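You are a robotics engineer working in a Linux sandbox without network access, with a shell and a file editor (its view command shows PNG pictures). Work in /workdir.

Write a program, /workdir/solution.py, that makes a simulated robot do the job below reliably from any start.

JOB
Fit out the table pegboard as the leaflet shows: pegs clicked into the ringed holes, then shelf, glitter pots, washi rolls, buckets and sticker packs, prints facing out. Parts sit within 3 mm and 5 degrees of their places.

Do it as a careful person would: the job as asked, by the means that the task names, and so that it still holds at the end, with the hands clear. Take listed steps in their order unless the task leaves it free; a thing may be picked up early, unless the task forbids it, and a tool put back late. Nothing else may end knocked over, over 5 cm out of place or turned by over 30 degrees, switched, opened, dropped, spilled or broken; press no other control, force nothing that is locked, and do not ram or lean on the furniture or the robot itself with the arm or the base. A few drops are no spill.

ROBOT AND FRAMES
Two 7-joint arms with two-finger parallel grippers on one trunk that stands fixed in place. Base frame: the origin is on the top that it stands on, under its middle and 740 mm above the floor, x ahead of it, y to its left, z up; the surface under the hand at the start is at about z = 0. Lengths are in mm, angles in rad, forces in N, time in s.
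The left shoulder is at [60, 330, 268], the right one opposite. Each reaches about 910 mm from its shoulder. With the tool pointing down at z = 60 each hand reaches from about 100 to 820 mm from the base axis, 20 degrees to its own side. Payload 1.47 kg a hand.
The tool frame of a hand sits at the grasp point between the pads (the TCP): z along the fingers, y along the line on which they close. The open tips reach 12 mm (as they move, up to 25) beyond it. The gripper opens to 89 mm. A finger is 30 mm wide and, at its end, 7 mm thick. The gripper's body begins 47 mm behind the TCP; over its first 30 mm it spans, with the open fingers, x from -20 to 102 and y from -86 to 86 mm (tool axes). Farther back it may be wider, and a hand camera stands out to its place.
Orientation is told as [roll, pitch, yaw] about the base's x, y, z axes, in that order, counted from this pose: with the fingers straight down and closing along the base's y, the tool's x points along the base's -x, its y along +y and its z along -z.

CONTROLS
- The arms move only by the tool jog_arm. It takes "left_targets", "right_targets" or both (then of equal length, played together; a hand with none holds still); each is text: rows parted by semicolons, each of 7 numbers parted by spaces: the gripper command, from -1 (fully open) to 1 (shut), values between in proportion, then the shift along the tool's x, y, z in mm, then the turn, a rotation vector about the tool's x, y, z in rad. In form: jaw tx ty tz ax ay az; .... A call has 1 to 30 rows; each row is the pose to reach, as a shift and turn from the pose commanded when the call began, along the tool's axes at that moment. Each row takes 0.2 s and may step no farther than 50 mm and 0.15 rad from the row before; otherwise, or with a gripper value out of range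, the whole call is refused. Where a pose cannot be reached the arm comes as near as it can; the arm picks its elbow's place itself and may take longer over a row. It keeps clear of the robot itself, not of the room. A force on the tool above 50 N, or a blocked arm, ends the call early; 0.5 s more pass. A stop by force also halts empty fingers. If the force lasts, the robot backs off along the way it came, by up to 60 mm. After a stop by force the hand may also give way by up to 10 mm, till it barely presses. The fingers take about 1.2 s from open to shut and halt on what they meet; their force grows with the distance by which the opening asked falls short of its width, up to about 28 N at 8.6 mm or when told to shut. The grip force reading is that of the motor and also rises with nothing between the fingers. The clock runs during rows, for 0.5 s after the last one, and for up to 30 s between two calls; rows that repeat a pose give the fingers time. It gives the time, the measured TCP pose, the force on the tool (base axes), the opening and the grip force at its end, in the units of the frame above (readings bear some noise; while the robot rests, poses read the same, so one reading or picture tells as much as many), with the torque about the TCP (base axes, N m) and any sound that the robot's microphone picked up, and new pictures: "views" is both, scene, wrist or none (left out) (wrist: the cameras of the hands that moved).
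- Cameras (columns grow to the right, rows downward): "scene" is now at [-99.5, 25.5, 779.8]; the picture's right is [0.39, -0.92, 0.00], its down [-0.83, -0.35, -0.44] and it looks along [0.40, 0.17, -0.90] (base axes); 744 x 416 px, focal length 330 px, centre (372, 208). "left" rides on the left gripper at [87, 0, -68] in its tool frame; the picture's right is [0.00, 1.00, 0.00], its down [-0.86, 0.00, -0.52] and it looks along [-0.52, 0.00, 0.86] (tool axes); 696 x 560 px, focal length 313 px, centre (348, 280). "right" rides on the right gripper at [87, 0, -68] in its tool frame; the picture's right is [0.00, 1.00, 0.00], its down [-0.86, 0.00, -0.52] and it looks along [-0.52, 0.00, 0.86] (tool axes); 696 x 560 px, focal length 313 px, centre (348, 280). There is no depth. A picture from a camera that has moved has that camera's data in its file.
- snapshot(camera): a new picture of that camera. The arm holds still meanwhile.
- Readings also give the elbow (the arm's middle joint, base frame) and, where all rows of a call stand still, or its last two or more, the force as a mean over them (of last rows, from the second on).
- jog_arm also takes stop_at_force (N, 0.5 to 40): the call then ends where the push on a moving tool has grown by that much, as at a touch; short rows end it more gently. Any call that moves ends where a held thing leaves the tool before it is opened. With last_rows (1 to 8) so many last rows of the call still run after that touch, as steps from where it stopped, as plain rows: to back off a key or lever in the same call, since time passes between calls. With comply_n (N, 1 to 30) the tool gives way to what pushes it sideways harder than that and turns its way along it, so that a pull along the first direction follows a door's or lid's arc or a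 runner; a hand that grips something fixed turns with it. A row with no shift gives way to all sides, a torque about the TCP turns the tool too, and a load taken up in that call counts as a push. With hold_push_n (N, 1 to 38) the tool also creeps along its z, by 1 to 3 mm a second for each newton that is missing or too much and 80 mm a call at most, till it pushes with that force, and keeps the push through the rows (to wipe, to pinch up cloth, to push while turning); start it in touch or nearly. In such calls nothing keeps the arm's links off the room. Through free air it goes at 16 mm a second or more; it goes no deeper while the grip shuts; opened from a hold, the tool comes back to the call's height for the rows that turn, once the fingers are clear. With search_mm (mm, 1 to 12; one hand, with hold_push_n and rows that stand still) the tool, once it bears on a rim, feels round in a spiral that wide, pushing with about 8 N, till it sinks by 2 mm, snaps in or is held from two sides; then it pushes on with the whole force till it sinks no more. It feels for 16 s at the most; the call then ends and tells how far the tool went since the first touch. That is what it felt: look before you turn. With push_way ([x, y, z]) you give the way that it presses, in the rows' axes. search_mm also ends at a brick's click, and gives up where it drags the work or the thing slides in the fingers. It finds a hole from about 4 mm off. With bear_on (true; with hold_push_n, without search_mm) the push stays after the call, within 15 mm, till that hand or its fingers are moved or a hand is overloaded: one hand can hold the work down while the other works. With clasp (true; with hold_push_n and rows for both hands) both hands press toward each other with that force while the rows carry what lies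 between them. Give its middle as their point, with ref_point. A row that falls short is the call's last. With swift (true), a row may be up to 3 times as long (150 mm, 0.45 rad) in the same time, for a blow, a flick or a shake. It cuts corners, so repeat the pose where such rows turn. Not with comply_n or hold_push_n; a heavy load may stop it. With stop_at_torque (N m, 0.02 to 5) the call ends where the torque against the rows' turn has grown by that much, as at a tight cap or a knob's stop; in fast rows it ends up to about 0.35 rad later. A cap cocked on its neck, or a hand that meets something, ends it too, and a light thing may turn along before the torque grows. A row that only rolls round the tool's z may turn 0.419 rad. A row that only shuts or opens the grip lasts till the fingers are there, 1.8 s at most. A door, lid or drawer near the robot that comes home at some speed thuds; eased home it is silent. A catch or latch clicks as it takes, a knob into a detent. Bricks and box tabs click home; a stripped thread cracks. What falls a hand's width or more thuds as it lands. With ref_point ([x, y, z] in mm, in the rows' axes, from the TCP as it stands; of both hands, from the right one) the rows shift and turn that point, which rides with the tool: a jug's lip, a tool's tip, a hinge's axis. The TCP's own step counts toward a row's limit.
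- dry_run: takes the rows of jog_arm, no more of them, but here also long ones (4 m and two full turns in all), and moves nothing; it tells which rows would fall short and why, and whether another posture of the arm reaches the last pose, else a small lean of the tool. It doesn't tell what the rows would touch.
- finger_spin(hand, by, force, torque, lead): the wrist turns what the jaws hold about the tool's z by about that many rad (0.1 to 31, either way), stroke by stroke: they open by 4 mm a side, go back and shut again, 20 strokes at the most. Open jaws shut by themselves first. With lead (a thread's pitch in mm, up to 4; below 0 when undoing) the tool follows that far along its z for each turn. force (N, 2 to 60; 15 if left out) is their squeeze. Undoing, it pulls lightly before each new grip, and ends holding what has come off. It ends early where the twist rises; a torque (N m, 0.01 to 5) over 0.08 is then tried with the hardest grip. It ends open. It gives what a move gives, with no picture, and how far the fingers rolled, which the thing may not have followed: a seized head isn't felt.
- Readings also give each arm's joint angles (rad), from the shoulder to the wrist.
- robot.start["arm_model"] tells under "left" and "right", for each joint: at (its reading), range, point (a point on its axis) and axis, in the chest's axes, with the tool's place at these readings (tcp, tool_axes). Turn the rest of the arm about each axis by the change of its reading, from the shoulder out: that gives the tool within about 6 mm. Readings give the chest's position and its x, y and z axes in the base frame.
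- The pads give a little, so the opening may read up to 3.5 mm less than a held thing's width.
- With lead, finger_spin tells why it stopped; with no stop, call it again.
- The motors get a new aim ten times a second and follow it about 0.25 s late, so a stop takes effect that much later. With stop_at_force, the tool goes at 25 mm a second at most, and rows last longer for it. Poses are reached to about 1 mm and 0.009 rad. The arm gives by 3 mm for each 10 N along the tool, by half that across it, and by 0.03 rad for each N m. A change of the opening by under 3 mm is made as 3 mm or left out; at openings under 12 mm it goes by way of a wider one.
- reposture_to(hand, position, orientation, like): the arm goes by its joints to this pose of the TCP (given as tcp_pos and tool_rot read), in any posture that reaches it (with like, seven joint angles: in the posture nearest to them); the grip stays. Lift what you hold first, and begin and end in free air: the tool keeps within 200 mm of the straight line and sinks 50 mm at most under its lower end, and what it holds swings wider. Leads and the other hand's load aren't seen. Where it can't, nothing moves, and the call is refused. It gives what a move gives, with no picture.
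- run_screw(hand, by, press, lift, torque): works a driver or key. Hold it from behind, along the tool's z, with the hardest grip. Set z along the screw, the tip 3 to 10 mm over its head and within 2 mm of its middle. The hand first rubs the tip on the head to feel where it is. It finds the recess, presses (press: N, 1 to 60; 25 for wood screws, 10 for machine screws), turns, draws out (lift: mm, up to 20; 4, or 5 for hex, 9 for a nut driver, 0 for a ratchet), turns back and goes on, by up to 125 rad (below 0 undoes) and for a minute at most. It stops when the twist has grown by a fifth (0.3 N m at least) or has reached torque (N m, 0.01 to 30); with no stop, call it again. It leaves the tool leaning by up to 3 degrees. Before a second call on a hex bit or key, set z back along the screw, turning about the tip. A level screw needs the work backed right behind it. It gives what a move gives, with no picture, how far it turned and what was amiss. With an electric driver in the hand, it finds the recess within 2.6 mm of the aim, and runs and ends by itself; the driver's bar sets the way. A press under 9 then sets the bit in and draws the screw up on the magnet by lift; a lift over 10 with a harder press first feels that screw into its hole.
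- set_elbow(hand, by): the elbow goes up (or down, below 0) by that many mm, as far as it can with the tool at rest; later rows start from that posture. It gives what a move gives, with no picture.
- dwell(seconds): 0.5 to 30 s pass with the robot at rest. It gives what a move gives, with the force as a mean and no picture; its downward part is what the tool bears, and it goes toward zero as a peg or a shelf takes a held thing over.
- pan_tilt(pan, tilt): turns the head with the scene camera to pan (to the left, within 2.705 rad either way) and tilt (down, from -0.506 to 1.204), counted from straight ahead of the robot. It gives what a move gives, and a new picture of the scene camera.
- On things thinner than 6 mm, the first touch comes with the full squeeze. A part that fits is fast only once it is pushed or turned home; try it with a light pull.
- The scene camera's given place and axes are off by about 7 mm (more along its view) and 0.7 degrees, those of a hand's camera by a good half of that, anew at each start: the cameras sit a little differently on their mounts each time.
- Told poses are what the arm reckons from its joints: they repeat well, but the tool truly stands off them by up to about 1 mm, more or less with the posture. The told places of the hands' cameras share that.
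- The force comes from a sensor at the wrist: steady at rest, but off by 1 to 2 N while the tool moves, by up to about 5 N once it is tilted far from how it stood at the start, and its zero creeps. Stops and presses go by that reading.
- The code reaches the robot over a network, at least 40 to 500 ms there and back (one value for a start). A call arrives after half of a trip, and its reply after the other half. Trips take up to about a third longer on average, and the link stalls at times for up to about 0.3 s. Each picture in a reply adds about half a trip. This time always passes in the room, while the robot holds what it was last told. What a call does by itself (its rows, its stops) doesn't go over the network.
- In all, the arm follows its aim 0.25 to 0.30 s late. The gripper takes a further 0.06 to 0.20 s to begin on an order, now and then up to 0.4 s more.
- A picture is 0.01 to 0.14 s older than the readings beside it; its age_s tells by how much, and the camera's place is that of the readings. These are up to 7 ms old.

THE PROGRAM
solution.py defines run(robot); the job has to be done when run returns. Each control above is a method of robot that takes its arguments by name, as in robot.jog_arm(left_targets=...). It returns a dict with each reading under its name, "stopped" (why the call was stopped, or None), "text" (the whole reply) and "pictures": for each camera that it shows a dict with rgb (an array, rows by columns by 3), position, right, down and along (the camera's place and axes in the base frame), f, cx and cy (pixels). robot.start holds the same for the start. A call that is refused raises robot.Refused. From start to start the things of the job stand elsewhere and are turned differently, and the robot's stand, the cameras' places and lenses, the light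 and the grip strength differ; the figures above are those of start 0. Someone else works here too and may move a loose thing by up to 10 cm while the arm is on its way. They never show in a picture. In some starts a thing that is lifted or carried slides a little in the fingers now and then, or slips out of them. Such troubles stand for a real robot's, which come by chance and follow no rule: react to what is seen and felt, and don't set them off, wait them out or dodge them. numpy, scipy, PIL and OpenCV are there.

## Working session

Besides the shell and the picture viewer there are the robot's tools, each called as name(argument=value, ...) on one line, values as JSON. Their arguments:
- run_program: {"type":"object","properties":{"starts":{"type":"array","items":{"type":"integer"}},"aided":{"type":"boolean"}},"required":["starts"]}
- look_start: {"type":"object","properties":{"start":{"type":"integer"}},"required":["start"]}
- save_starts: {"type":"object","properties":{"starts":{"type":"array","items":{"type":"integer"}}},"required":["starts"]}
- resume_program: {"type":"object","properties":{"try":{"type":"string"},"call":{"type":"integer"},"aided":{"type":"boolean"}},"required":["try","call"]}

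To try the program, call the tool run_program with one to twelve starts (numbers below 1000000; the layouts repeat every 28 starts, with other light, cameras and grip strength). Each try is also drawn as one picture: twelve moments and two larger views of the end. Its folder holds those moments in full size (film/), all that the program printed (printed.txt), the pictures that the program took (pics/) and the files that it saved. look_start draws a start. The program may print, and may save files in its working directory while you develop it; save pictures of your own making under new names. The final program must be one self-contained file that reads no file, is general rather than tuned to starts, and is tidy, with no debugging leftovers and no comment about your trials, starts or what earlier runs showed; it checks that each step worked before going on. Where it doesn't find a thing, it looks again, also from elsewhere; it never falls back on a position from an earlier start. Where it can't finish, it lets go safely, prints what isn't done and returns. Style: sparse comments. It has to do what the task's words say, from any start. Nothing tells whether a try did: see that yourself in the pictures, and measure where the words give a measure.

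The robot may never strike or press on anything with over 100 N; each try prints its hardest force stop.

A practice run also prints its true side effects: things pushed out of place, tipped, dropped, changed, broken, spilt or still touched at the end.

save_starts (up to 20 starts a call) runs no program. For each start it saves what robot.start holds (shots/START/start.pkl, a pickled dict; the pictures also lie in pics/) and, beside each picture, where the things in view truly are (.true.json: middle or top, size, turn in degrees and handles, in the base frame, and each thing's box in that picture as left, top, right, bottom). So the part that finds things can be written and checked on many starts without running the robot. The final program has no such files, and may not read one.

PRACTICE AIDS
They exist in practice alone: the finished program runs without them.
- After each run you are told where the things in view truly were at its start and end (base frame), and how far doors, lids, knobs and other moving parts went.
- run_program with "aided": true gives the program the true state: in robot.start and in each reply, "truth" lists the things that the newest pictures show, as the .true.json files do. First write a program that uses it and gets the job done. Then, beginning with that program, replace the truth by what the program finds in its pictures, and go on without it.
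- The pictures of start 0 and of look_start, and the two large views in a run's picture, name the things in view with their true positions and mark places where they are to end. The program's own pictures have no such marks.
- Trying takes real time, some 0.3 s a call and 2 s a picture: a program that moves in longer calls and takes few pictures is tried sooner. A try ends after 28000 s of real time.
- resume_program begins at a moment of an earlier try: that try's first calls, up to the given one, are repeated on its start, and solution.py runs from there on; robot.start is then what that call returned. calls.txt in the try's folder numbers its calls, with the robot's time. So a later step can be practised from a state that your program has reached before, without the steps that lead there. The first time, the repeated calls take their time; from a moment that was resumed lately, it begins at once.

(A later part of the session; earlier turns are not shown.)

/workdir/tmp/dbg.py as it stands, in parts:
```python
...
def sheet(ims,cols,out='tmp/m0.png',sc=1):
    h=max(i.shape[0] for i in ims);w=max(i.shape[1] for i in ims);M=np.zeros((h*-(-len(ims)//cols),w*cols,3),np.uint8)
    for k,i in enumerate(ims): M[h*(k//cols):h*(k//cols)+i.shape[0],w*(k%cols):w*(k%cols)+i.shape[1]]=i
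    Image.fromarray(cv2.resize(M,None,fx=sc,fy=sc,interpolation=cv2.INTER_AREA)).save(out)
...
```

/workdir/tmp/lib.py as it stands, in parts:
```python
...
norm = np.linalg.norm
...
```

```bash
cd /workdir && cat tmp/lidset.py tmp/lid2.py tmp/lid3.py; cat dev/pegs.py; cat dev/j.py; ls runs | tail -30; df -h . | tail -1
```

```text
import sys,glob,pickle,gc; sys.path.insert(0,'tmp')
from dbg import *
out=[]
for d in sorted(sum((glob.glob(f'runs/{R}_start*') for R in sys.argv[2:]),[])):
    try: D=load_run(d)
    except Exception as e: continue
    seen=set()
    for v,sh in enumerate(D['shots']):
        for m in sh.get('marks',[]):
            if 'pot' not in m['name'] or m['what'] not in ('confirm','measure','check') or (m['name'],m['what'],tuple(m['views'])) in seen or m['pose'] is None: continue
            seen.add((m['name'],m['what'],tuple(m['views'])))
            t=[t for t in D['shots'][m['views'][-1]]['truth'] if m['name'].split()[0]+' glit' in t['name']][0]
            if norm(m['pose'][:3,3]-t['centre'])>5: continue
            vs=[]
            for n,P in zip(m['views'],m['poses']):
                V=D['view'](n); V.pose=P
                p=apply(inv(P),m['pose'][:3,3]); uv=V.pixels(p); h=int(34*V.f/max(p[2]-25,30))+8
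                x0,y0=np.maximum((uv-h)//4*4,0).astype(int); x1,y1=np.minimum(uv+h,V.size).astype(int)
                if x1-x0<12 or y1-y0<12: continue
                vs.append(dict(n=n,pose=P,f=V.f,centre=V.centre,size=V.size,x0=x0,y0=y0,rgb=V.rgb[y0:y1,x0:x1].copy(),body_depth=V.body_depth.astype(np.float16),white=D['white'][V.camera]))
            out.append(dict(run=d[5:],what=m['what'],colour=m['name'].split()[0],pose=m['pose'],tilt=t['tilt'],yaw=t['yaw'],views=vs))
    print(d,len(out),flush=True); del D; gc.collect()
pickle.dump(out,open(f'tmp/lid_{sys.argv[1]}.pkl','wb'))
from lid import *
def zone(z0,z1): return np.vstack([wall(h,15,64) for h in np.arange(z0,z1+.1,1.2)])
def face(s): return columns(np.array([(x,y,22*s) for x in np.arange(-12,12.1,1.2) for y in np.arange(-12,12.1,1.2) if x*x+y*y<144]),s*Z)
Zs=[zone(13,19.5),face(1),zone(-8,8),zone(-19.5,-13),face(-1)]
def feats(V,P,col,sg=.85,c0=40,k=3.,fl=.004,hi=.07,cosm=.45):
    T=inv(V.pose)@P; sigma=sg*V.f/T[2,3]
    uv=V.pixels(T[:3,3]); 
    sm=cv2.GaussianBlur(V.rgb.astype(np.float32),(0,0),sigma); g=np.log(sm+c0).mean(2)
    xx,xy,yy=(cv2.Sobel(g,cv2.CV_32F,i,2-i,ksize=3,scale=sigma**2/4) for i in (2,1,0))
    an=np.hypot((xx-yy)/2,xy); br=np.maximum(-(xx+yy)/2-an,0); dk=np.maximum((xx+yy)/2-an,0)
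    V.level=sm.max(2)+30; V.balance(V.white); own=cv2.erode(V.tint(col),np.ones((int(3*sigma)*2+1,)*2))
    out=[]
    for rows in Zs:
        p=apply(T,rows[:,:3]); uv=V.pixels(p); ok=V.shows(p,uv)&(((rows[:,3:]@T[:3,:3].T)*unit(p)).sum(1)<-cosm)&(sample(own,uv)>.3)
        out.append((sample(br,uv)[ok],sample(dk,uv)[ok],sample(V.level,uv)[ok]))
    return out
if __name__=='__main__':
    F=[]
    for c in S:
        if 30<c['tilt']<150: continue
        for d in c['views']:
            if norm((d['pose']-c['pose'])[:3,3])<270: F.append((c['what'],c['colour'],c['run'],d['n'],norm((d['pose']-c['pose'])[:3,3]),feats(mk(d),up(c),c['colour'])))
    pickle.dump(F,open('tmp/lidF.pkl','wb'))
import pickle,numpy as np
np.set_printoptions(suppress=True,precision=1,linewidth=170)
F=pickle.load(open('tmp/lidF.pkl','rb'))
for col in ('gold','pink','blue'):
  for z,n in enumerate(('lidband','lidface','mid','lowband','botface')):
    v=[(np.percentile(f[5][z][0],97),np.percentile(f[5][z][1],97)) for f in F if f[1]==col and len(f[5][z][0])>50 and f[4]<200]
    if v: v=np.array(v)*1000; print(col,f'{n:8}',len(v),'bright',np.percentile(v[:,0],(10,25,50,75,90)),'dark',np.percentile(v[:,1],(10,50,90)),'diff',np.percentile(v[:,0]-v[:,1],(5,10,25,50,75,90,95)))

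_R=[None]; DROPS={}; CHOSEN=[]
def _plan(j,b,r,robot):
    _R[0]=R=np.random.default_rng(int(abs(robot.start['pictures']['scene']['f']*1e4+robot.start['pictures']['scene']['position'][0]*1e3))%2**31)
    pegs=j.stock.of(PEG); some=R.permutation(9)[:3]
    CHOSEN.extend([pegs[i] for i in some]+pegs[7:]+j.stock.of(PACK))
    for n,i in enumerate(some): DROPS[pegs[i].name]=n
    say('DROPS',DROPS)
wrap_method(Job,'__init__',after=_plan)
_work=Job.work_on
Job.work_on=lambda j,p,a:_work(j,p,a) if p.fallen and all(n.hung for n in p.needs) or p in CHOSEN and p.kind is PEG else None
Job.inspect=lambda j:None
_jog=Rig.jog
def _open(j):
    h=j.hold.hand; asked=j.rig.asked[h]; _jog(j.rig,h,opening=j.hold.grasp.gape+25,rest=5); _jog(j.rig,h,opening=asked,rest=5)
    raise Trouble('dev drop')
def _dropjog(self,hand,path=(),opening=None,step=25.0,rest=0,**o):
    j=JOBS[0]
    if j.hold and j.hold.hand==hand and DROPS.get(j.hold.part.name)==0 and step==STRIDE+5:
        DROPS.pop(j.hold.part.name); k=int((.4+.6*_R[0].random())*len(path))+1
        _jog(self,hand,path[:k],step=step); _open(j)
    return _jog(self,hand,path,opening,step,rest,**o)
Rig.jog=_dropjog
CAP=3300
_put=Job.put_on
def _dropput(j,path):
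    how=DROPS.pop(j.hold.part.name,None)
    if how is None: return _put(j,path)
    if how==2:
        R=_R[0]; K=j.stock.rack_tray.pose; h,part,g=j.hold
        for _ in range(12):
            T=K@shift((R.choice([121,121,121,72,150]),R.uniform(-60,60),R.uniform(125,150)))@turn(X*np.pi/2)
            m=j.rig.choose(h,np.array([[U,U] for U in T@ROUND@g.pose]),j.rig.tool_balls(h),8,other=j.planner.parked(OTHER[h]))
            if m:
                say('nook',apply(inv(K),T[:3,3]).round()); j.approach(m); break
    _open(j)
Job.put_on=_dropput
VERBOSE=False
import traceback as _tb, os as _os
def true_of(rig,part,near):
    key={PEG:'peg',POT:str(part.colour)+' glitter',ROLL:str(part.colour)+' dotted',BUCKET:str(part.colour)+' mini',PACK:part.name.split()[0]+' sticker',SHELF:'shelf'}.get(part.kind,'zzz')
    ts=[t for t in getattr(rig,'truths',[]) if key in t['name']]
    return min(ts,key=lambda t:norm(np.array(t['centre'])-near[:3,3])) if ts else None
def vs(rig,part,pose):
    if pose is None: return 'nopose'
    t=true_of(rig,part,pose)
    return 'no truth' if not t else '-' if part.kind is PEG and norm(pose[:3,3]-t['centre'])>25 else f"est-true {(pose[:3,3]-t['centre']).round(1)} yaw {t['yaw']:.0f} tilt {t['tilt']}"
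def say(*a):
    LOG.write('>>> '+' '.join(map(str,a))+'\n'); LOG.flush()
ATTRS=('pose','last_seen','socket','fallen','hung','done','misses','mends','searches','shifts','troubles','doubted')
def state(job):
    s=job.stock
    return dict(calls=job.rig.calls,mount=dict(job.eyes.mount),white=dict(job.eyes.white),sightings=list(job.eyes.sightings),board=job.eyes.board,told=job.eyes.told,asked=dict(job.rig.asked),
        failed=list(job.planner.failed),things=[{a:getattr(t,a) for a in ATTRS} for t in [*s.trays,*s.parts]],
        hold=job.hold and (job.hold.hand,job.hold.part.name,tuple(job.hold.grasp)))
STATES={}
def restore(job,st):
    s=job.stock; e=job.eyes; e.mount=st['mount']; e.white=st['white']; e.told=st['told']; e.sightings=st['sightings']; e.put_board(st['board']); job.rig.asked=st['asked']; job.planner.failed=st['failed']
    for t,d in zip([*s.trays,*s.parts],st['things']): t.__dict__.update(d)
    for t,d in zip([*s.trays,*s.parts],st['things']): s.note(t,d['pose'])
    if st['hold']: job.keep(st['hold'][0],[p for p in s.parts if p.name==st['hold'][1]][0],Grasp(*st['hold'][2]))
def wrap_method(cls,name,after=None,before=None):
    f=getattr(cls,name)
    def g(self,*a,**k):
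        b=before(self,*a,**k) if before else None
        r=f(self,*a,**k)
        if after: after(self,b,r,*a,**k)
        return r
    setattr(cls,name,g)
def six(T): return np.r_[T[:3,3],rotvec_of(T)/DEG].round(1)
def mark(views,**k):
    for v in views: SHOTS[v.n].setdefault('marks',[]).append({**k,'views':[u.n for u in views],'poses':[u.pose for u in views]})
def vn(views): return 'v'+','.join(f'{v.n}{v.camera[0]}' for v in views)
LAST=[0]
_relocate=relocate
def relocate(*a,**k):
    r=_relocate(*a,**k); LAST[0]=r[0]; return r
_locate=locate
def locate(*a,**k):
    r=_locate(*a,**k); LAST[0]=r[0][0] if r else 0; return r
def lk(j,p,pose,v): return likeness(p.kind,p.colour,pose[None],v,True,j.stock.hiders(p))[0]
wrap_method(Stock,'confirm',before=lambda s,p,v:p.pose,after=lambda s,b,r,p,v:(say(f'  confirm {vn(v)} {r} L{LAST[0]:.2f} moved',(p.pose[:3,3]-b[:3,3]).round(1),vs(s.rig,p,p.pose)),mark(v,what='confirm',name=p.name,pose=p.pose,prior=b)))
wrap_method(Stock,'find',before=lambda s,t,*a:t.pose,after=lambda s,b,r,t,v,*a:(say(f'  find {t.name} {vn(v)} {r} L{LAST[0]:.2f}',None if t.pose is None else six(t.pose),'was',None if b is None else b[:3,3].round(),vs(s.rig,t,t.pose)),r and mark(v,what='find',name=t.name,pose=t.pose)))
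wrap_method(Stock,'seek',before=lambda s,t:say(f'  SEEK {t.name} #{s.rig.calls} fallen {t.fallen} near',t.last_seen))
wrap_method(Job,'measure',before=lambda j,v,e:(j.hold.grasp.pose,inv(e)@j.held_pose()),after=lambda j,b,r,v,e:(say(f'  measure {vn(v)} L{lk(j,j.hold.part,inv(e)@j.held_pose(),v):.2f} slide',six(inv(j.hold.grasp.pose)@b[0])[[0,2,4]] if 0 else np.r_[(inv(j.hold.grasp.pose)-inv(b[0]))[:3,3],rotvec_of(inv(j.hold.grasp.pose)@b[0])/DEG].round(1),'arm',(apply(e,b[1][:3,3])-b[1][:3,3]).round(1),'w',j.rig.opening(j.hold.hand),vs(j.rig,j.hold.part,inv(e)@j.held_pose())),mark(v,what='measure',name=j.hold.part.name,pose=inv(e)@j.held_pose(),prior=b[1],tool=inv(e)@j.rig.tool(j.hold.hand))))
wrap_method(Job,'slid',after=lambda j,b,r,v,e:(say(f'  slid {vn([v])} {r} L{LAST[0]:.2f} arm',(apply(e,j.held_pose()[:3,3])-j.held_pose()[:3,3]).round(1),vs(j.rig,j.hold.part,inv(e)@j.held_pose())),mark([v],what='slid',name=j.hold.part.name,pose=inv(e)@j.held_pose())))
wrap_method(Job,'peck',before=lambda j,h,*g:j.rig.calls,after=lambda j,b,r,h,*g:say('  peck',(j.rig.calls-b-2)//2,(j.rig.tool(h)[:3,3]-g[-1][:3,3]).round(1),j.rig.force(h)))
wrap_method(Job,'check',before=lambda j,p,v:p.pose,after=lambda j,b,r,p,v:(say(f'  check {p.name} {vn(v)} {r} L{LAST[0]:.2f} done {p.done} off',np.r_[(p.pose-j.stock.goal(p))[:3,3],rotvec_of(p.pose@inv(j.stock.goal(p)))/DEG].round(1),vs(j.rig,p,p.pose)),mark(v,what='check',name=p.name,pose=p.pose,prior=b)))
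wrap_method(Job,'feel',after=lambda j,b,r,h,path,*a:r and say(f'  feel stopped #{j.rig.calls}',str(j.rig.now['stopped'])[:70],(j.rig.tool(h)[:3,3]-path[-1][:3,3]).round(1),j.rig.force(h)))
wrap_method(Job,'seat',before=lambda j,*a:j.rig.clicks,after=lambda j,b,r,h,_,g:say('  seat',j.rig.clicks-b,(j.rig.tool(h)[:3,3]-g[:3,3]).round(1),j.rig.force(h)))
wrap_method(Job,'press',after=lambda j,b,r,p,pl:say('  press',p.done,p.hung))
def _adv(j,p):
    STATES[j.rig.calls]=state(j); return _time.process_time()
wrap_method(Job,'advance',before=_adv)
gi=lambda p,g:next((f'{n}{i}' for n,l in (('g',p.kind.grasps),('p',p.kind.pinches)) for i,x in enumerate(l) if x is g),'?')
def hs(H,l): return f"{l.merit:.2f}"+(f" {l.pose[:3,3].round()} {vs(H.stock.rig,H.part,l.pose)}" if l.merit else '')
wrap_method(Hunt,'search',after=lambda H,b,l,spot,v:say(f'   search {spot[:2].round()} {vn(v)}',hs(H,l)))
wrap_method(Hunt,'verify',after=lambda H,b,r,spot:say(f'   verify {r.merit:.2f}',None if r.pose is None else six(r.pose)))
wrap_method(Hunt,'run',before=lambda H:(_time.process_time(),H.stock.rig.now['time']),after=lambda H,b,r:say(f"   hunt cpu {_time.process_time()-b[0]:.0f} t {H.stock.rig.now['time']-b[1]:.0f} found {r is not None}"))
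def _poses(s,*a): return {t.name:t.pose for t in (*s.trays,*s.parts) if t.socket is None}
def _rev(s,b,r,v,*a):
    for t in (*s.trays,*s.parts):
        p=b.get(t.name)
        if p is not None and t.pose is not None and gap(p,t.kind.aligned(t.pose,p) if t in s.parts else t.pose)[0]>3: say(f'  review {t.name} {vn(v)} moved',(t.pose-p)[:3,3].round(),vs(s.rig,t,t.pose))
wrap_method(Stock,'review',before=_poses,after=_rev)
for _n in ('pick','mend','press'): wrap_method(Job,_n,before=lambda j,p,pl,_n=_n:say(f"{_n} {p.name} t{j.rig.now['time']:.0f} #{j.rig.calls} {pl.hand} cost {pl.cost:.1f} {gi(p,pl.grasp)}"))
for _n in ('place','hand_over','set_down'): wrap_method(Job,_n,before=lambda j,m,_n=_n:say(f" {_n} t{j.rig.now['time']:.0f} #{j.rig.calls} cost {m.cost:.1f}"))
_init=Trouble.__init__
def _tr(self,*a):
    _init(self,*a); say('  !trouble',str(a[0])[:150],_tb.extract_stack()[-2].name)
Trouble.__init__=_tr
wrap_method(Job,'recover',before=lambda j:j.hold,after=lambda j,b,r:b and not j.hold and say(f'  DROP {b.part.name} #{j.rig.calls} at',b.part.last_seen.round(),'hung',b.part.hung))
wrap_method(Stock,'survey',after=lambda s,b,r:say('survey',s.rig.now['time'],s.eyes.board[:3,3],[t.name for t in s.missing()]))
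wrap_method(Job,'inspect',before=lambda j:say(f"inspect t{j.rig.now['time']:.0f} #{j.rig.calls}"))
JOBS=[]
wrap_method(Job,'__init__',after=lambda j,b,r,robot:JOBS.append(j))
if 'RESUME' in globals():
    def _i(self,rig): self.rig=rig
    Eyes.__init__=_i
    def _s(self):
        job=JOBS[0]; job.rig.calls=RESUME['calls']; job.rig.call('dwell',seconds=0.5); restore(job,RESUME)
        if job.hold: job.work_on(job.hold.part,False)
    Stock.survey=_s
_run=run
def run(robot):
    try: _run(robot)
    except Exception: print(_tb.format_exc()[-1200:]); say(_tb.format_exc())
    finally:
        j=JOBS[0]; say('END',j.rig.now['time'],'cpu',round(_time.process_time()),'rss',__import__('resource').getrusage(0).ru_maxrss//1024,'board',j.eyes.board[:3,3].round(1),[p.name for p in j.stock.parts if not p.done]); dump(j.eyes,states=STATES)
wrap_method(Rig,'connect',before=lambda r,*a:_time.process_time(),after=lambda r,b,w,h,g,l:(w is None or _time.process_time()-b>6) and say(f'  connect {h} leeway {l} ok {w is not None} cpu {_time.process_time()-b:.0f}'))
CAP=3600
def _cap(j,p):
    if j.rig.now['time']>CAP: raise RuntimeError('time cap')
wrap_method(Job,'advance',before=_cap)

wrap_method(Job,'slide',before=lambda j,p,m:(say(f"slide {p.name} t{j.rig.now['time']:.0f} #{j.rig.calls} {m.hand} cost {m.cost:.1f} from",p.pose[:3,3].round(),'by',(m.path[2]-m.path[1])[:3,3].round(),'tool z',m.path[1][:3,2].round(2),vs(j.rig,p,p.pose))))
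029_start196
029_start198
029_start200
029_start201
029_start203
029_start204
029_start205
029_start206
029_start207
029_start208
030_start209
030_start211
030_start212
030_start214
030_start215
030_start217
030_start219
030_start220
030_start224
030_start228
031_start237
031_start239
031_start240
031_start242
031_start243
031_start245
031_start247
031_start248
031_start250
031_start252
/dev/vda        252G  9.0G   73G  12% /
```

```bash
cd /workdir && cat parts/20_arm.py parts/30_rig.py
```

```text
# ---------------------------------------------------------------- arm model

SHOULDER = {h: np.array([60.0, 330.0 * SIDE[h], 268.0]) for h in HANDS}
JOINT_SIGN = {"left": np.array([-1.0, 1, -1, 1, -1, 1, -1]), "right": np.ones(7)}
JOINT_LOW = np.array([-3.054, -2.024, -3.054, -0.052, -3.054, -1.0, -3.054])
JOINT_HIGH = np.array([3.054, 2.059, 3.054, 2.96, 3.054, 3.106, 3.054])
UPPER_ARM, FOREARM, WRIST = np.array([[52.5, 0, 293.0], [-77.5, 0, 342.5], [-76.0, 0, 246.8]])
FLANGE = np.diag([-1.0, -1.0, 1.0])
JOINT_STIFFNESS = np.array([2200, 1450, 800, 800, 1450, 1450, 800.0])
FULL_OPEN = 89.0

UPPER_BALLS = np.array([[0, 0, 0, 110], [0, 0, 90, 62], [0, 0, 170, 60], [20, 0, 235, 66], [52.5, 0, 293, 82]], float)
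KEEP_OUT = np.array([[52.5 * f, 0, 293 * f, 124] for f in np.linspace(0, 1, 6)])
FORE_BALLS = np.array([[-55, 0, 65, 64], [-77.5, 0, 135, 54], [-77.5, 0, 190, 54], [-77.5, 0, 245, 62],
                       [-77.5, 0, 295, 68], [-77.5, 0, 342.5, 70]], float)
WRIST_BALLS = np.array([[0, 44, 0, 52], [0, -44, 0, 52], [-38, 0, 0, 52], [-76, 0, 0, 52], [-76, 0, 45, 52], [-76, 0, 80, 48]], float)


def about(axis, angle):
    angle = np.asarray(angle, float)
    i, j = (axis + 1) % 3, (axis + 2) % 3
    R = np.zeros(angle.shape + (3, 3))
    R[..., axis, axis] = 1
    R[..., i, i] = R[..., j, j] = np.cos(angle)
    R[..., j, i] = np.sin(angle)
    R[..., i, j] = -np.sin(angle)
    return R


def links(hand, q):
    """Frames of the upper arm, forearm, wrist and tool."""
    q = np.asarray(q, float) * JOINT_SIGN[hand]
    F = np.zeros((4,) + q.shape[:-1] + (4, 4))
    F[..., 3, 3] = 1
    R, P = F[..., :3, :3], F[..., :3, 3]
    R[0] = about(2, q[..., 0]) @ about(1, q[..., 1]) @ about(2, q[..., 2])
    R[1] = R[0] @ about(1, q[..., 3])
    R[2] = R[1] @ about(2, q[..., 4]) @ about(1, q[..., 5])
    R[3] = R[2] @ about(2, q[..., 6]) @ FLANGE
    P[0] = SHOULDER[hand]
    for i, link in enumerate((UPPER_ARM, FOREARM, WRIST)):
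        P[i + 1] = P[i] + R[i] @ link
    return F


def jacobian(hand, Q):
    F = links(hand, Q)
    R, P = F[..., :3, :3], F[..., :3, 3]
    second = about(2, Q[:, 0] * JOINT_SIGN[hand][0])[:, :, 1]
    axes = np.stack([second * 0 + Z, second, R[0, :, :, 2], R[0, :, :, 1], R[1, :, :, 2], R[2, :, :, 1], R[2, :, :, 2]], 1)
    axes = axes * JOINT_SIGN[hand][:, None]
    lever = P[3][:, None] - np.swapaxes(P[[0, 0, 0, 1, 2, 2, 3]], 0, 1)
    return np.swapaxes(np.concatenate([np.cross(axes, lever) / 1000, axes], 2), 1, 2), F[3]


def nimbleness(hand, Q):
    """Zero for a posture in which there is a way that the tool can't move."""
    J = jacobian(hand, Q)[0]
    return np.sqrt(np.maximum(np.linalg.eigvalsh(J @ np.swapaxes(J, 1, 2))[:, 0], 0))


def give(hand, q, force):
    """How far the arm yields to a force on the tool."""
    J = jacobian(hand, q[None])[0][0, :3]
    return 1000 * J @ (J.T @ force / JOINT_STIFFNESS)


def unlike(hand, a, b):
    """About the angle by which two postures differ; joints that stand in line may make up for each other."""
    return norm((links(hand, a) - links(hand, b))[:3, ..., :3, :3], axis=(-1, -2)).max(0) / np.sqrt(2)


def joint_room(Q):
    return np.minimum(Q - JOINT_LOW, JOINT_HIGH - Q).min(-1)


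def postures(hand, T, count=60):
    """Joint angles that reach T, sampled over the last joint."""
    q7 = np.linspace(JOINT_LOW[6], JOINT_HIGH[6], count)
    R6 = T[:3, :3] @ FLANGE @ about(2, -q7)
    reach = T[:3, 3] - R6 @ WRIST - SHOULDER[hand]
    a, b = norm(UPPER_ARM), norm(FOREARM)
    bend = ((reach ** 2).sum(1) - a * a - b * b) / (2 * a * b)
    q4 = np.arccos(np.clip(bend, -1, 1)) + np.arcsin(UPPER_ARM[0] / a) - np.arcsin(FOREARM[0] / b)
    in4 = about(1, -q4) @ UPPER_ARM + FOREARM
    in6 = np.einsum("nji,nj->ni", R6, reach)
    sine = -in6[:, 1] / in4[:, 0]
    ok = (abs(bend) < 0.96) & (abs(sine) < 1)
    q7, R6, q4, in4, in6, sine = (v[ok] for v in (q7, R6, q4, in4, in6, sine))
    found = []
    for q5 in (np.arcsin(sine), wrap(np.pi - np.arcsin(sine))):
        q6 = wrap(np.arctan2(in4[:, 0] * np.cos(q5), in4[:, 2]) - np.arctan2(in6[:, 0], in6[:, 2]))
        R = R6 @ about(1, -q6) @ about(2, -q5) @ about(1, -q4)
        for s in (1, -1):
            found.append(np.stack([np.arctan2(s * R[:, 1, 2], s * R[:, 0, 2]), s * np.arccos(np.clip(R[:, 2, 2], -1, 1)),
                                   np.arctan2(s * R[:, 2, 1], -s * R[:, 2, 0]), q4, q5, q6, q7], 1))
    Q = np.vstack(found) * JOINT_SIGN[hand]
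    return Q[joint_room(Q) > 0.1]


def follow(hand, Q, path):
    """Postures along a tool path when the joints move least, from each of Q, and how far each gets."""
    Q, track, good = np.array(Q, float), [], []
    least = np.minimum(joint_room(Q) - 0.01, 0.06)
    for goal in path:
        ok = True
        for _ in range(2):
            J, T = jacobian(hand, Q)
            error = np.hstack([(goal[:3, 3] - T[:, :3, 3]) / 1000, rotvec_of(goal[:3, :3] @ np.swapaxes(T[:, :3, :3], 1, 2))])
            Jt = np.swapaxes(J, 1, 2)
            step = (Jt @ np.linalg.solve(J @ Jt + 1e-6 * np.eye(6), error[..., None]))[..., 0]
            Q = Q + np.clip(step, -0.5, 0.5)
            ok = ok & (abs(step).max(1) < 0.4)
        good.append(ok & (joint_room(Q) > least) & (norm(error[:, :3], axis=1) < 0.004) & (Q[:, 3] > 0.6))
        track.append(Q)
    return np.stack(track, 1), np.logical_and.accumulate(np.stack(good, 1), 1)


def fingertip(opening):
    return np.interp(opening, [40, 58, 75, 89], [25, 22, 17.5, 12])


def hand_balls(opening):
    """The gripper as balls (x, y, z, radius) in the tool frame."""
    tip, half = fingertip(opening), opening / 2
    knuckle = np.array([np.interp(opening, [0, 22, 58, 89], v) for v in ([43, 53, 67, 78], [-45, -50, -57, -67])])
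    pivot = np.array([half + 9, tip - 45])
    balls = []
    for s in (1, -1):
        balls += [(x, s * (half + 3.5), tip - d, 3.5) for x in (-12, -6, 0, 6, 12) for d in (3, 9)]
        balls += [(x, s * (half + 6.5), tip - d, 6.5) for x in (-9, 0, 9) for d in (17, 26, 35)]
        for f in (0, 0.35, 0.7, 1):
            y, z = pivot + (knuckle - pivot) * f
            balls += [(x, s * y, z, 9) for x in (-6, 6)]
        balls += [(x, s * y, -56, 10) for x in (-12, 7, 25) for y in (14, 42)]
        balls += [(6, s * 24, -78, 32), (2, s * 17, -110, 39), (0, s * 13, -140, 40)]
        balls += [(-49, s * 7, z, 16.5) for z in (-89, -108)]
    balls += [(92, 0, -78, 22.5), (70, 0, -92, 9), (55, 0, -102, 9)]
    return np.array(balls, float)


def placed(T, balls):
    centres = apply(T, balls[:, :3])
    return np.concatenate([centres, np.broadcast_to(balls[:, 3:], centres.shape[:-1] + (1,))], -1)


def arm_balls(F):
    upper, fore, wrist = (placed(T, balls) for T, balls in zip(F, (UPPER_BALLS, FORE_BALLS, WRIST_BALLS)))
    wrist[..., :2, :3] -= 20 * F[1][..., None, :3, 2]
    return [upper, fore, wrist]


def ball_gap(a, b):
    return (norm(a[..., :, None, :3] - b[..., None, :, :3], axis=-1) - a[..., :, None, 3] - b[..., None, :, 3]).min((-1, -2))


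def box(T, size):
    return T, np.array(size, float) / 2, False


def drum(T, diameter, height):
    return T, np.array([diameter, diameter, height], float) / 2, True


def clearance(balls, solids):
    """Least distance from a set of balls (or each of several sets) to boxes and drums."""
    least = np.full(balls.shape[:-2], 200.0)
    low, high = (balls[..., :3] - balls[..., 3:]).reshape(-1, 3).min(0), (balls[..., :3] + balls[..., 3:]).reshape(-1, 3).max(0)
    for T, half, is_round in solids:
        extent = abs(T[:3, :3]) @ half + 60
        if (T[:3, 3] - extent > high).any() or (T[:3, 3] + extent < low).any():
            continue
        local = (balls[..., :3] - T[:3, 3]) @ T[:3, :3]
        a, b, c = local[..., 0], local[..., 1], abs(local[..., 2]) - half[2]
        if is_round:
            a = b = np.sqrt(a * a + b * b) - half[0]
            outside = np.maximum(a, 0) ** 2 + np.maximum(c, 0) ** 2
        else:
            a, b = abs(a) - half[0], abs(b) - half[1]
            outside = np.maximum(a, 0) ** 2 + np.maximum(b, 0) ** 2 + np.maximum(c, 0) ** 2
        distance = np.sqrt(outside) + np.minimum(np.maximum(np.maximum(a, b), c), 0)
        least = np.minimum(least, (distance - balls[..., 3]).min(-1))
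    return least


def cast(origins, rays, solids, margin=0.0):
    """How far each ray goes before it meets one of the solids."""
    origins, rays = np.broadcast_arrays(origins, rays)
    depth = np.full(rays.shape[:-1], 1e4)
    for T, half, is_round in solids:
        start, way, half = (origins - T[:3, 3]) @ T[:3, :3], rays @ T[:3, :3] + 1e-7, half + margin
        middle, span = -start / way, half / abs(way)
        if is_round:
            flat = (way[..., :2] ** 2).sum(-1, keepdims=True)
            middle[..., :2] = -(start * way)[..., :2].sum(-1, keepdims=True) / flat
            inside = half[0] ** 2 - ((start + way * middle)[..., :2] ** 2).sum(-1, keepdims=True)
            span[..., :2] = np.sqrt(np.maximum(inside, 0) / flat)
        near, far = np.maximum((middle - span).max(-1), 0), (middle + span).min(-1)
        depth = np.where(near < far, np.minimum(depth, near), depth)
    return depth


# ---------------------------------------------------------------- moving

LEVEL_TOOL = np.diag([-1.0, 1.0, -1.0])
COLUMN = {h: drum(shift(SHOULDER[h] * (1, 1, 0) + 165 * Z), 128, 330) for h in HANDS}
TRUNK = [drum(shift(150 * Z), 96, 300), box(shift((-85, 0, 530)), (230, 90, 660))]
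TABLE = box(shift(-100 * Z), (4000, 4000, 200))
CLUTTER = box(shift(-50 * Z), (4000, 4000, 200))
PARK = {h: np.array([1.3 * SIDE[h], -0.15, 0, 1.55, 0, 1.7, 0]) * JOINT_SIGN[h] for h in HANDS}
JOINT_COST = np.array([1.0, 1.2, 0.9, 0.8, 0.6, 0.7, 0.35])
JOINT_SPREAD = np.array([1.0, 0.8, 1.0, 0.8, 1.2, 1.0, 1.2])
JOINT_RANGE = np.maximum(JOINT_LOW + 0.12, [-9, -9, -9, 0.75, -9, -9, -9]), JOINT_HIGH - 0.12
ROOM, TIGHT, STRIDE, TWIST = 20.0, 14.0, 36.0, 0.12
BUMP = 10.0
NO_LOAD = np.zeros((0, 4))
HAND_KEEP_OUT, CAMERA_KEEP_OUT = np.array([[[0, 0, -130, 90.0]], [[92, 0, -78, 88.0]]])
HAND_BULK = np.array([[0, 0, -10, 25], [0, 0, -90, 55], [92, 0, -78, 30], [0, 0, -170, 60], [0, 0, -247, 70]], float)
Move = namedtuple("Move", "cost hand index path first last")


class Rig:
    """The robot together with a model of the room; plans and makes moves that keep clear."""

    def __init__(self, robot):
        self.robot = robot
        self.now = robot.start
        self.solids = {"floors": [TABLE]}
        self.asked = dict.fromkeys(HANDS, FULL_OPEN)
        self.load = dict.fromkeys(HANDS, NO_LOAD)
        self.over_table = None
        self.random = np.random.default_rng(0)
        self.clicks = 0

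    def call(self, control, **arguments):
        try:
            reply = getattr(self.robot, control)(**arguments)
        except self.robot.Refused as refusal:
            raise Refusal(f"{control} was refused: {refusal}") from None
        self.now = {**self.now, **reply}
        self.clicks += "heard: snap" in reply.get("text", "")
        return reply

    def tool(self, hand):
        T = shift(self.now[hand + "_tcp_pos"])
        T[:3, :3] = Rotation.from_euler("xyz", self.now[hand + "_tool_rot"]).as_matrix() @ LEVEL_TOOL
        return T

    def joints(self, hand):
        return np.array(self.now[hand + "_joint angles"])

    def opening(self, hand):
        return self.now[hand + "_opening"]

    def force(self, hand):
        return np.array(self.now[hand + "_contact_force"])

    def room(self, ignore=()):
        return [solid for name, group in self.solids.items() if name not in ignore for solid in group]

    def tool_balls(self, hand):
        return np.vstack([hand_balls(self.opening(hand)), self.load[hand]])

    def body(self, hand, q=None, balls=None):
        F = links(hand, self.joints(hand) if q is None else q)
        return np.vstack(arm_balls(F) + [placed(F[3], self.tool_balls(hand) if balls is None else balls)])

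    def barred(self, hand, q=None, balls=None):
        """The room that an arm denies the other: the controller keeps a wide berth of the upper arm, which ends at the elbow."""
        q = self.joints(hand) if q is None else q
        return np.vstack([self.body(hand, q, balls), placed(links(hand, q)[0], KEEP_OUT)])

    def hand_room(self, poses, balls, ignore=()):
        """Clearance of the hand at each pose; it may come close to what things stand on."""
        balls = placed(np.asarray(poses), balls)
        room = clearance(balls, self.room((*ignore, "floors")) + TRUNK + list(COLUMN.values()))
        return np.where(clearance(balls, self.solids["floors"]) > 0.4, room, -50)

    def arm_room(self, hand, Q, balls, other=None):
        """Clearance of the links from the room, and of the whole arm from the rest of the robot and from singular postures."""
        F = links(hand, Q)
        upper, fore, wrist = arm_balls(F)
        tool = placed(F[3], balls)
        lower = np.concatenate([fore[..., 2:, :], wrist], -2)
        whole = np.concatenate([upper[..., 2:, :], fore, wrist], -2)
        least = np.minimum(clearance(whole, self.room() + TRUNK + [COLUMN[OTHER[hand]]]), clearance(fore, [CLUTTER]))
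        least = np.minimum(least, np.minimum(clearance(lower, [COLUMN[hand]]) + 12, (nimbleness(hand, Q) - 0.03) * 600))
        least = np.minimum(least, clearance(placed(F[3], HAND_KEEP_OUT), [COLUMN[hand]]))
        least = np.minimum(least, ball_gap(np.concatenate([wrist, tool[..., ::2, :]], -2), upper) + 5)
        least = np.minimum(least, ball_gap(tool[..., ::2, :], fore[..., :4, :]) + 10)
        other = self.barred(OTHER[hand]) if other is None else other
        mine = np.concatenate([whole, tool], -2)
        flat = mine.reshape(-1, 4)
        near = ((other[:, :3] > flat[:, :3].min(0) - 240) & (other[:, :3] < flat[:, :3].max(0) + 240)).all(1)
        if near.any():
            least = np.minimum(least, ball_gap(mine, other[near]) - 5)
        return np.minimum(least, ball_gap(placed(F[3], CAMERA_KEEP_OUT), other[-1:]))

    @staticmethod
    def strain(hand, Q, near):
        """How awkward each posture is, and how far from the posture near."""
        nimble, elbow = nimbleness(hand, Q), links(hand, Q)[1][:, 2, 3]
        return (0.35 * abs(Q - near) @ JOINT_COST + 6 * np.maximum(0.45 - joint_room(Q), 0) + 30 * np.maximum(0.08 - nimble, 0)
                + np.maximum(480 - elbow, 0) / 120 + 0.6 * np.maximum(abs(Q[:, [0, 2, 4]]) - 1.7, 0).sum(1))

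    def posture(self, hand, path, balls, near, other=None):
        """(cost, first posture, last posture) of the best way for the arm to take the tool along a path."""
        path = line(path, 18, 0.1)
        Q = postures(hand, path[-1])
        if not len(Q):
            return None
        cost = self.strain(hand, Q, near)
        order = np.argsort(cost)[:40]
        room = self.arm_room(hand, Q[order], balls, other)
        order, room = order[room > 5], room[room > 5]
        if not len(order):
            return None
        cost = cost[order] + np.maximum(30 - room, 0) / 20
        best = np.argsort(cost)[:8]
        tracks, ok = follow(hand, Q[order[best]], path[::-1])
        ways = [(c + 6 * max(0.3 - joint_room(track).min(), 0) + 60 * max(0.07 - nimbleness(hand, track).min(), 0), track)
                for c, track in zip(cost[best][ok[:, -1]], tracks[ok[:, -1]])]
        ways.sort(key=lambda way: way[0])
        return next(((c, track[-1], track[0]) for c, track in ways if self.arm_room(hand, track, balls, other).min() > 5), None)

    def rate(self, hand, paths, balls, margin, ignore=(), near=None, costs=0.0, other=None):
        """For each tool path what its tightness costs, and a guess of its whole cost; infinite where it won't do."""
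        near = self.joints(hand) if near is None else near
        reach = norm(paths[..., :3, 3] - 247 * paths[..., :3, 2] - SHOULDER[hand], axis=-1)
        index = np.flatnonzero(((reach < 730) & (reach > 140)).all(1))
        tight, guess = np.full((2, len(paths)), np.inf)
        if len(index):
            room = self.hand_room(paths[index], balls, ignore).min(1)
            if other is not None:
                room[ball_gap(placed(paths[index, 0], HAND_BULK), other) < 0] = -50
            tight[index] = np.where(room > margin, np.maximum(margin + 11 - room, 0) / 6 + np.maximum(3 - room, 0), np.inf)
        tight += costs
        for n in np.argsort(tight + np.maximum(reach.max(1) - 520, 0) / 100)[:min(70, np.isfinite(tight).sum())]:
            Q = postures(hand, paths[n, len(paths[n]) // 2], 30)
            if len(Q):
                guess[n] = tight[n] + self.strain(hand, Q, near).min()
        return tight, guess

    def choose(self, hand, paths, balls, margin, ignore=(), near=None, costs=0.0, other=None, tries=5):
        """The best of several tool paths: clear of the room and easy on the arm."""
        paths, near = np.asarray(paths), self.joints(hand) if near is None else near
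        other = self.barred(OTHER[hand]) if other is None else other
        tight, guess = self.rate(hand, paths, balls, margin, ignore, near, costs, other)
        best, failures = None, 0
        for n in np.argsort(guess)[:np.isfinite(guess).sum()]:
            if failures > tries or best and guess[n] > best.cost - 0.15:
                break
            found = self.hand_room(line(paths[n]), balls, ignore).min() > margin and self.posture(hand, paths[n], balls, near, other)
            if not found:
                failures += 1
            elif best is None or tight[n] + found[0] < best.cost:
                best = Move(tight[n] + found[0], hand, n, paths[n], *found[1:])
        return best

    def can_follow(self, hand, path, balls=None, margin=0):
        track, ok = follow(hand, self.joints(hand)[None], line([self.tool(hand)] + list(path), 9))
        return bool(ok[0, -1]) and self.arm_room(hand, track[0], self.tool_balls(hand) if balls is None else balls).min() > margin

    def route(self, hand, goal):
        """A way to the posture goal; a load is carried low and over the table, if it can be."""
        for leeway in (0, 90, 1000) if len(self.load[hand]) else (1000,):
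            way = self.connect(hand, goal, leeway)
            if way is not None:
                return way
        raise Trouble("no clear way for the arm")

    def connect(self, hand, goal, leeway):
        """A short clear way through joint space, in small steps: two trees grow from its ends till they meet."""
        start, balls, other = self.joints(hand), self.tool_balls(hand), self.barred(OTHER[hand])
        solids = self.room() + TRUNK + list(COLUMN.values())
        ends = links(hand, np.array([start, goal]))[3]
        corners = np.vstack([ends[:, :3, 3] - 25, ends[:, :3, 3] + (25, 25, 70), self.over_table])

        def room(Q):
            T = links(hand, Q)[3]
            least = np.minimum(clearance(placed(T, balls), solids), self.arm_room(hand, Q, balls, other) + 10)
            inside = (T[:, :3, 3] > corners.min(0) - leeway) & (T[:, :3, 3] < corners.max(0) + leeway)
            return np.where(inside.all(1), least, -50)

        at_ends = np.minimum(room(np.array([start, goal])), ROOM) - 2
        grain = 0.05 if at_ends.min() > 10 else 0.025

        def reach(a, b):
            """The last clear posture on the line from a to b."""
            Q = np.linspace(a, b, int(abs(a - b) @ JOINT_COST / grain) + 2)
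            need = np.minimum(ROOM, np.minimum(at_ends[0] + 25 * abs(Q - start) @ JOINT_COST, at_ends[1] + 25 * abs(Q - goal) @ JOINT_COST))
            for first in range(1, len(Q), 16):
                clear = room(Q[first:first + 16]) >= need[first:first + 16]
                if not clear.all():
                    return Q[max(first + np.argmin(clear) - 3, 0)]
            return b

        def grow(tree, target):
            branch = tree[np.argmin(norm((np.array([branch[-1] for branch in tree]) - target) * JOINT_COST, axis=1))]
            tree.append(branch + [reach(branch[-1], target)])
            return tree[-1][-1]

        trees = [[[start]], [[goal]]]
        for tree, T in zip(trees, ends):
            for way in (Z, -T[:3, 2], Z - X, -X):
                track, ok = follow(hand, tree[0], [shift(unit(way) * d) @ T for d in range(25, 175, 25)])
                for q in track[ok][1::2]:
                    grow(tree, q)
        for n in range(400 if leeway > 100 else 200):
            target = start + (goal - start) * self.random.random() + self.random.normal(0, min(0.2 + n / 60, 1.1), 7) * JOINT_SPREAD
            node = grow(trees[n % 2], np.clip(target, *JOINT_RANGE)) if n else start
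            if grow(trees[1 - n % 2], node) is node:
                break
        else:
            return None
        way = (trees[0][-1] if n else [start]) + trees[1][-1][::-1]
        for _ in range(40 * (len(way) > 2)):
            marks = np.r_[0, np.cumsum(norm(np.diff(way, axis=0) * JOINT_COST, axis=1))]
            cut = np.sort(np.clip(self.random.uniform(-0.2, 1.2, 2), 0, 1)) * marks[-1]
            a, b = np.array([np.interp(cut, marks, joint) for joint in np.transpose(way)]).T
            if norm((a - b) * JOINT_COST) < cut[1] - cut[0] - 0.05 and reach(a, b) is b:
                way = [q for q, m in zip(way, marks) if m < cut[0]] + [a, b] + [q for q, m in zip(way, marks) if m > cut[1]]
        return np.vstack([self.steps(hand, a, b) for a, b in zip(way, way[1:]) if abs(a - b).max() > 1e-6] or [goal[None]])

    @staticmethod
    def steps(hand, a, b):
        T = links(hand, np.linspace(a, b, 13))[3]
        distance, angle = np.max([gap(A, B) for A, B in zip(T, T[1:])], 0) * 12
        return np.linspace(a, b, int(max(distance / STRIDE, angle / TWIST, abs(a - b).max() / 0.16)) + 2)[1:]

    def swing_elbow(self, hand, q):
        T = links(hand, q)[3]
        with warnings.catch_warnings():
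            warnings.simplefilter("ignore")
            orientation = Rotation.from_matrix(T[:3, :3] @ LEVEL_TOOL).as_euler("xyz")
        self.call("reposture_to", hand=hand, position=T[:3, 3].tolist(), orientation=orientation.tolist(), like=q.tolist())

    def travel(self, hand, goal, end=None):
        """To the posture goal. The tool goes by rows; where the elbow strays from the plan it is set right."""
        balls, way, troubles = self.tool_balls(hand), self.route(hand, goal), 0
        while len(way):
            path = links(hand, way)[3]
            track, ok = (v[0] for v in follow(hand, self.joints(hand)[None], path))
            stray = unlike(hand, track, way)
            ok &= (stray < 0.55) & (self.arm_room(hand, track, balls) > np.minimum(self.arm_room(hand, way, balls) - 4, 8))
            count = len(way) if ok.all() else int(np.argmin(ok))
            arrives = count == len(way) and stray[-1] < 0.25
            if count and not arrives:
                space = clearance(placed(path[:count], balls), self.room())
                count = int(np.argmax(np.minimum(space, 90) + 200 * stray[:count])) + 1
            if count == len(way) and end is not None:
                path[-1] = end
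            if count:
                self.glide(hand, path[:count], 2 * arrives)
            if arrives:
                break
            try:
                self.swing_elbow(hand, way[max(count - 1, 0)])
                self.expect(hand, path[max(count - 1, 0)])
                astray = unlike(hand, self.joints(hand), way[max(count - 1, 0)]) > 0.3
            except Refusal:
                astray = True
            troubles += astray
            if troubles > 3:
                raise Trouble(f"the {hand} arm does not take the posture")
            way = self.route(hand, goal) if astray else way[max(count, 1):]

    def glide(self, hand, path, rest):
        """Takes the tool along a path, briskly in the open and by feel where it is tight; it backs off from what it meets."""
        poses = np.array([self.tool(hand), *path])
        space = clearance(placed(poses, self.tool_balls(hand)), self.room())
        tight = np.minimum(space[:-1], space[1:]) < TIGHT
        for leg in np.split(np.arange(len(path)), np.flatnonzero(np.diff(tight)) + 1):
            pace = dict(step=15, stop_at_force=BUMP) if tight[leg[0]] else dict(step=STRIDE + 5)
            stopped = self.jog(hand, path[leg], rest=rest * (leg[-1] == len(path) - 1), **pace)
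            if stopped or norm(self.force(hand)) > BUMP + 3 or gap(self.tool(hand), path[leg[-1]])[0] > 20:
                if len(self.load[hand]) and "left the tool" in str(stopped):
                    break
                passed = np.argmin([distance + 100 * angle for distance, angle in map(partial(gap, self.tool(hand)), poses)])
                self.jog(hand, poses[max(passed - 2, 0):max(passed, 1)][::-1], step=10)
                raise Trouble(f"the {hand} arm met something")
        self.expect(hand, path[-1])

    def expect(self, hand, T):
        if not self.now["stopped"] and 4 < gap(self.tool(hand), T)[0] < 20:
            self.jog(hand, [T], step=15, rest=1)
        distance, angle = gap(self.tool(hand), T)
        if self.now["stopped"] or distance > 6 or angle > 0.06:
            raise Trouble(f"the {hand} arm did not get through ({self.now['stopped']})")

    def parked(self, hand):
        return unlike(hand, self.joints(hand), PARK[hand]) < 0.35

    def park(self, hand):
        if not self.parked(hand):
            self.travel(hand, np.r_[PARK[hand][:6], np.clip(self.joints(hand)[6], -2.2, 2.2)])

    def make_way(self, hand):
        """Parks the other arm, and this one first if it blocks that."""
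        try:
            self.park(OTHER[hand])
        except Trouble:
            self.park(hand)
            self.park(OTHER[hand])

    def jog(self, hand, path=(), opening=None, step=25.0, rest=0, **options):
        """Take the tool along straight lines through the poses of path, then rest for some rows."""
        if opening is not None:
            self.asked[hand] = float(np.clip(opening, 0, FULL_OPEN))
        jaw = 1 - 2 * self.asked[hand] / FULL_OPEN
        base = self.tool(hand)
        poses = list(line([base] + list(path), step, TWIST + 0.02)[1:])
        if poses and step > 20:
            poses.insert(-1, blend(([base] + poses)[-2], poses[-1], 0.75))
        poses += (poses[-1:] or [base]) * max(rest, 0 if poses else 1)
        while poses:
            part, poses = [inv(base) @ T for T in poses[:30]], poses[30:]
            rows = ";".join(" ".join(f"{v:.4f}" for v in (jaw, *T[:3, 3], *rotvec_of(T))) for T in part)
            self.call("jog_arm", **{hand + "_targets": rows}, **options)
            base = base @ part[-1]
            if self.now["stopped"] or gap(self.tool(hand), base)[0] > 20:
                break
        return self.now["stopped"]

    def come_to_rest(self):
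        for _ in range(4):
            before = [self.tool(hand) for hand in HANDS]
            self.call("dwell", seconds=0.5)
            if all(d < 0.25 and a < 0.0025 for d, a in map(gap, before, map(self.tool, HANDS))):
                break
```

```bash
cd /workdir && cat tmp/lid.py | head -40; ls -la tmp/lid*.pkl; cat tmp/pv.py; cat tmp/dbg.py | head -60
```

```text
import sys,pickle; sys.path.insert(0,'tmp')
from dbg import *
S=sum((pickle.load(open(f'tmp/lid_{k}.pkl','rb')) for k in 'ab'),[])
def mk(d):
    V=View.__new__(View); V.pose,V.f,V.centre,V.size,V.body_depth=d['pose'],d['f'],d['centre'],d['size'],d['body_depth'].astype(float)
    V.rgb=np.zeros((*V.size[::-1],3),np.uint8); h,w=d['rgb'].shape[:2]; V.rgb[d['y0']:d['y0']+h,d['x0']:d['x0']+w]=d['rgb']; V.balance(d['white']) if 0 else None; V.white=d['white']; return V
def up(c):
    P=c['pose']
    if c['tilt']<30: return P if P[2,2]>0 else P@OVER
    if c['tilt']>150: return P if P[2,2]<0 else P@OVER
    return P
def unwrap(V,P):
    T=frame(P[:3,3],P[:3,2],V.pose[:3,3]-P[:3,3]); a,z=np.meshgrid(np.linspace(-60,60,63)*DEG,np.linspace(22,-22,89))
    p=apply(inv(V.pose)@T,np.stack([15*np.cos(a),15*np.sin(a),z],-1).reshape(-1,3)).reshape(*a.shape,3); uv=V.pixels(p)
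    return sample(V.rgb.astype(np.float32),uv),V.shows(p,uv),norm(p[44,31]),abs(unit(V.pose[:3,3]-P[:3,3])@P[:3,2])
if __name__=='__main__':
    import collections; print(collections.Counter((c['what'],c['colour'],30<c['tilt']<150) for c in S))
    ims=[]; R=np.random.default_rng(int(sys.argv[2]))
    for col in ('gold','pink','blue'):
        C=[c for c in S if c['colour']==col and c['what']==sys.argv[1] and c['views']]; C=[C[i] for i in R.permutation(len(C))]; C.sort(key=lambda c:not 30<c['tilt']<150); C=C[:10]+C[-14:]
        for c in C[:24]:
            im,ok,d,cs=unwrap(mk(c['views'][0]),up(c)); im=np.clip(im*170/np.percentile(im.max(2),60)*np.where(ok,1,.4)[...,None],0,255).astype(np.uint8); im=cv2.resize(im,None,fx=2,fy=2,interpolation=cv2.INTER_CUBIC); cv2.putText(im,f"{c['tilt']} {d:.0f}",(2,95),0,.4,(255,255,255),1); ims.append(np.pad(im,((1,3),(1,1),(0,0))))
    sheet(ims,12)
-rw-r--r-- 1 agent agent  3145800 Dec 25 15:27 tmp/lidF.pkl
-rw-r--r-- 1 agent agent 41127292 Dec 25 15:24 tmp/lid_a.pkl
-rw-r--r-- 1 agent agent 73465909 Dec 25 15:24 tmp/lid_b.pkl
# pv.py cols scale start:view[:x,y,z] ... raw pictures (brightened), marking a point; env RUN
import sys,os,glob; sys.path.insert(0,'tmp')
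from dbg import *
R=os.environ.get('RUN','026'); ims=[]; C={}
for a in sys.argv[3:]:
    s,v,*ps=a.split(':'); D=C.get(s) or C.setdefault(s,load_run(f'runs/{R}_start{s}')); V=D['view'](int(v))
    im=np.clip(V.rgb*float(os.environ.get('GAIN',1.25)),0,255).astype(np.uint8); cv2.putText(im,f'{s}:{v}',(5,20),0,.7,(255,0,255),2)
    for p in ps:
        uv=V.pixels(apply(inv(V.pose),np.array(p.split(','),float))); cv2.circle(im,tuple(uv.astype(int).tolist()),22,(255,0,255),1)
    ims.append(im)
sheet(ims,int(sys.argv[1]),sc=float(sys.argv[2]))
import os,sys,json,pickle,time; sys.path.insert(0,'.'); sys.path.insert(0,'tmp')
from lib import *
from PIL import Image
np.set_printoptions(suppress=True,precision=2,linewidth=170)
def body_of(now):
    class R: start=now
    r=Rig(R); return np.vstack([r.body(h) for h in HANDS])
def draw(view,items,mask=True,sc=1):
    im=cv2.resize(view.rgb.copy(),None,fx=sc,fy=sc,interpolation=cv2.INTER_CUBIC)
    if mask:
        m=cv2.resize((view.body_depth<9000).astype(np.uint8),None,fx=CELL*sc,fy=CELL*sc,interpolation=cv2.INTER_NEAREST)
        cv2.drawContours(im,cv2.findContours(m,cv2.RETR_LIST,cv2.CHAIN_APPROX_NONE)[0],-1,(0,160,255),1)
    for shape,T,*c in items:
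        _,_,uv,n,seen=(v[0] for v in view.trace(shape,(inv(view.pose)@T)[None]))
        for p in uv[seen]: cv2.circle(im,tuple(((p*sc-.5)*16).astype(int).tolist()),14,c[0] if c else (255,0,255),-1,cv2.LINE_AA,4)
    return im
def sheet(ims,cols,out='tmp/m0.png',sc=1):
    h=max(i.shape[0] for i in ims);w=max(i.shape[1] for i in ims);M=np.zeros((h*-(-len(ims)//cols),w*cols,3),np.uint8)
    for k,i in enumerate(ims): M[h*(k//cols):h*(k//cols)+i.shape[0],w*(k%cols):w*(k%cols)+i.shape[1]]=i
    Image.fromarray(cv2.resize(M,None,fx=sc,fy=sc,interpolation=cv2.INTER_AREA)).save(out)
def load_run(d):
    D=pickle.load(open(d+'/shots.pkl','rb'))
    import glob; fs=sorted(glob.glob(d+'/pics/*.png'),key=lambda f:(int(os.path.basename(f).split('_')[0]),f))[2:]
    def view(i):
        s=D['shots'][i];T=s['told']
        p=dict(position=T[:3,3],along=T[:3,2],right=T[:3,0],f=s['f'],cx=s['centre'][0],cy=s['centre'][1],rgb=cv2.imdecode(s['jpg'],1) if 'jpg' in s else np.array(Image.open(fs[i]).convert('RGB')))
        return View(p,s['camera'],D['mount'][s['camera']],D['white'][s['camera']],body_of(s['now']))
    D['view']=view;return D
def kind_of(t):
    n=t['name']
    k=PEG if 'peg' in n else POT if 'glitter' in n else ROLL if 'roll' in n else BUCKET if 'bucket' in n else PACK if 'pack' in n else SHELF
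    c={'beech':'wood','pot':'wood','star':'black','dot':'white'}.get(n.split()[0],n.split()[0])
    T=shift(np.array(t['centre'],float)-(0,0,.5 if k in(PEG,ROLL) else 0))@turn(Z*t['yaw']*DEG)
    if k is PACK: T=T@turn(-X*t['tilt']*DEG)
    return k,c,T
```

```bash
cd /workdir && cat > tmp/lid4.py <<'E'
from lid import *
ims=[]
R=np.random.default_rng(int(sys.argv[1]))
for col in ('gold','pink','blue'):
    C=[c for c in S if c['colour']==col and c['what']=='confirm' and c['views']]; C=[C[i] for i in R.permutation(len(C))]; C.sort(key=lambda c:c['tilt']<30)
    for c in C[:8]+C[-8:]:
        d=c['views'][0]; im=d['rgb']; im=np.clip(im*(200/np.percentile(im.max(2),90)),0,255).astype(np.uint8); im=cv2.resize(im,(200,200),interpolation=cv2.INTER_CUBIC)
        cv2.putText(im,f"{c['tilt']} {norm((d['pose']-c['pose'])[:3,3]):.0f} {c['run'][:3]}",(2,12),0,.4,(255,0,255),1); ims.append(im)
sheet(ims,8)
E
OMP_NUM_THREADS=1 timeout 200 python tmp/lid4.py 0
```

```text
(no output)
```

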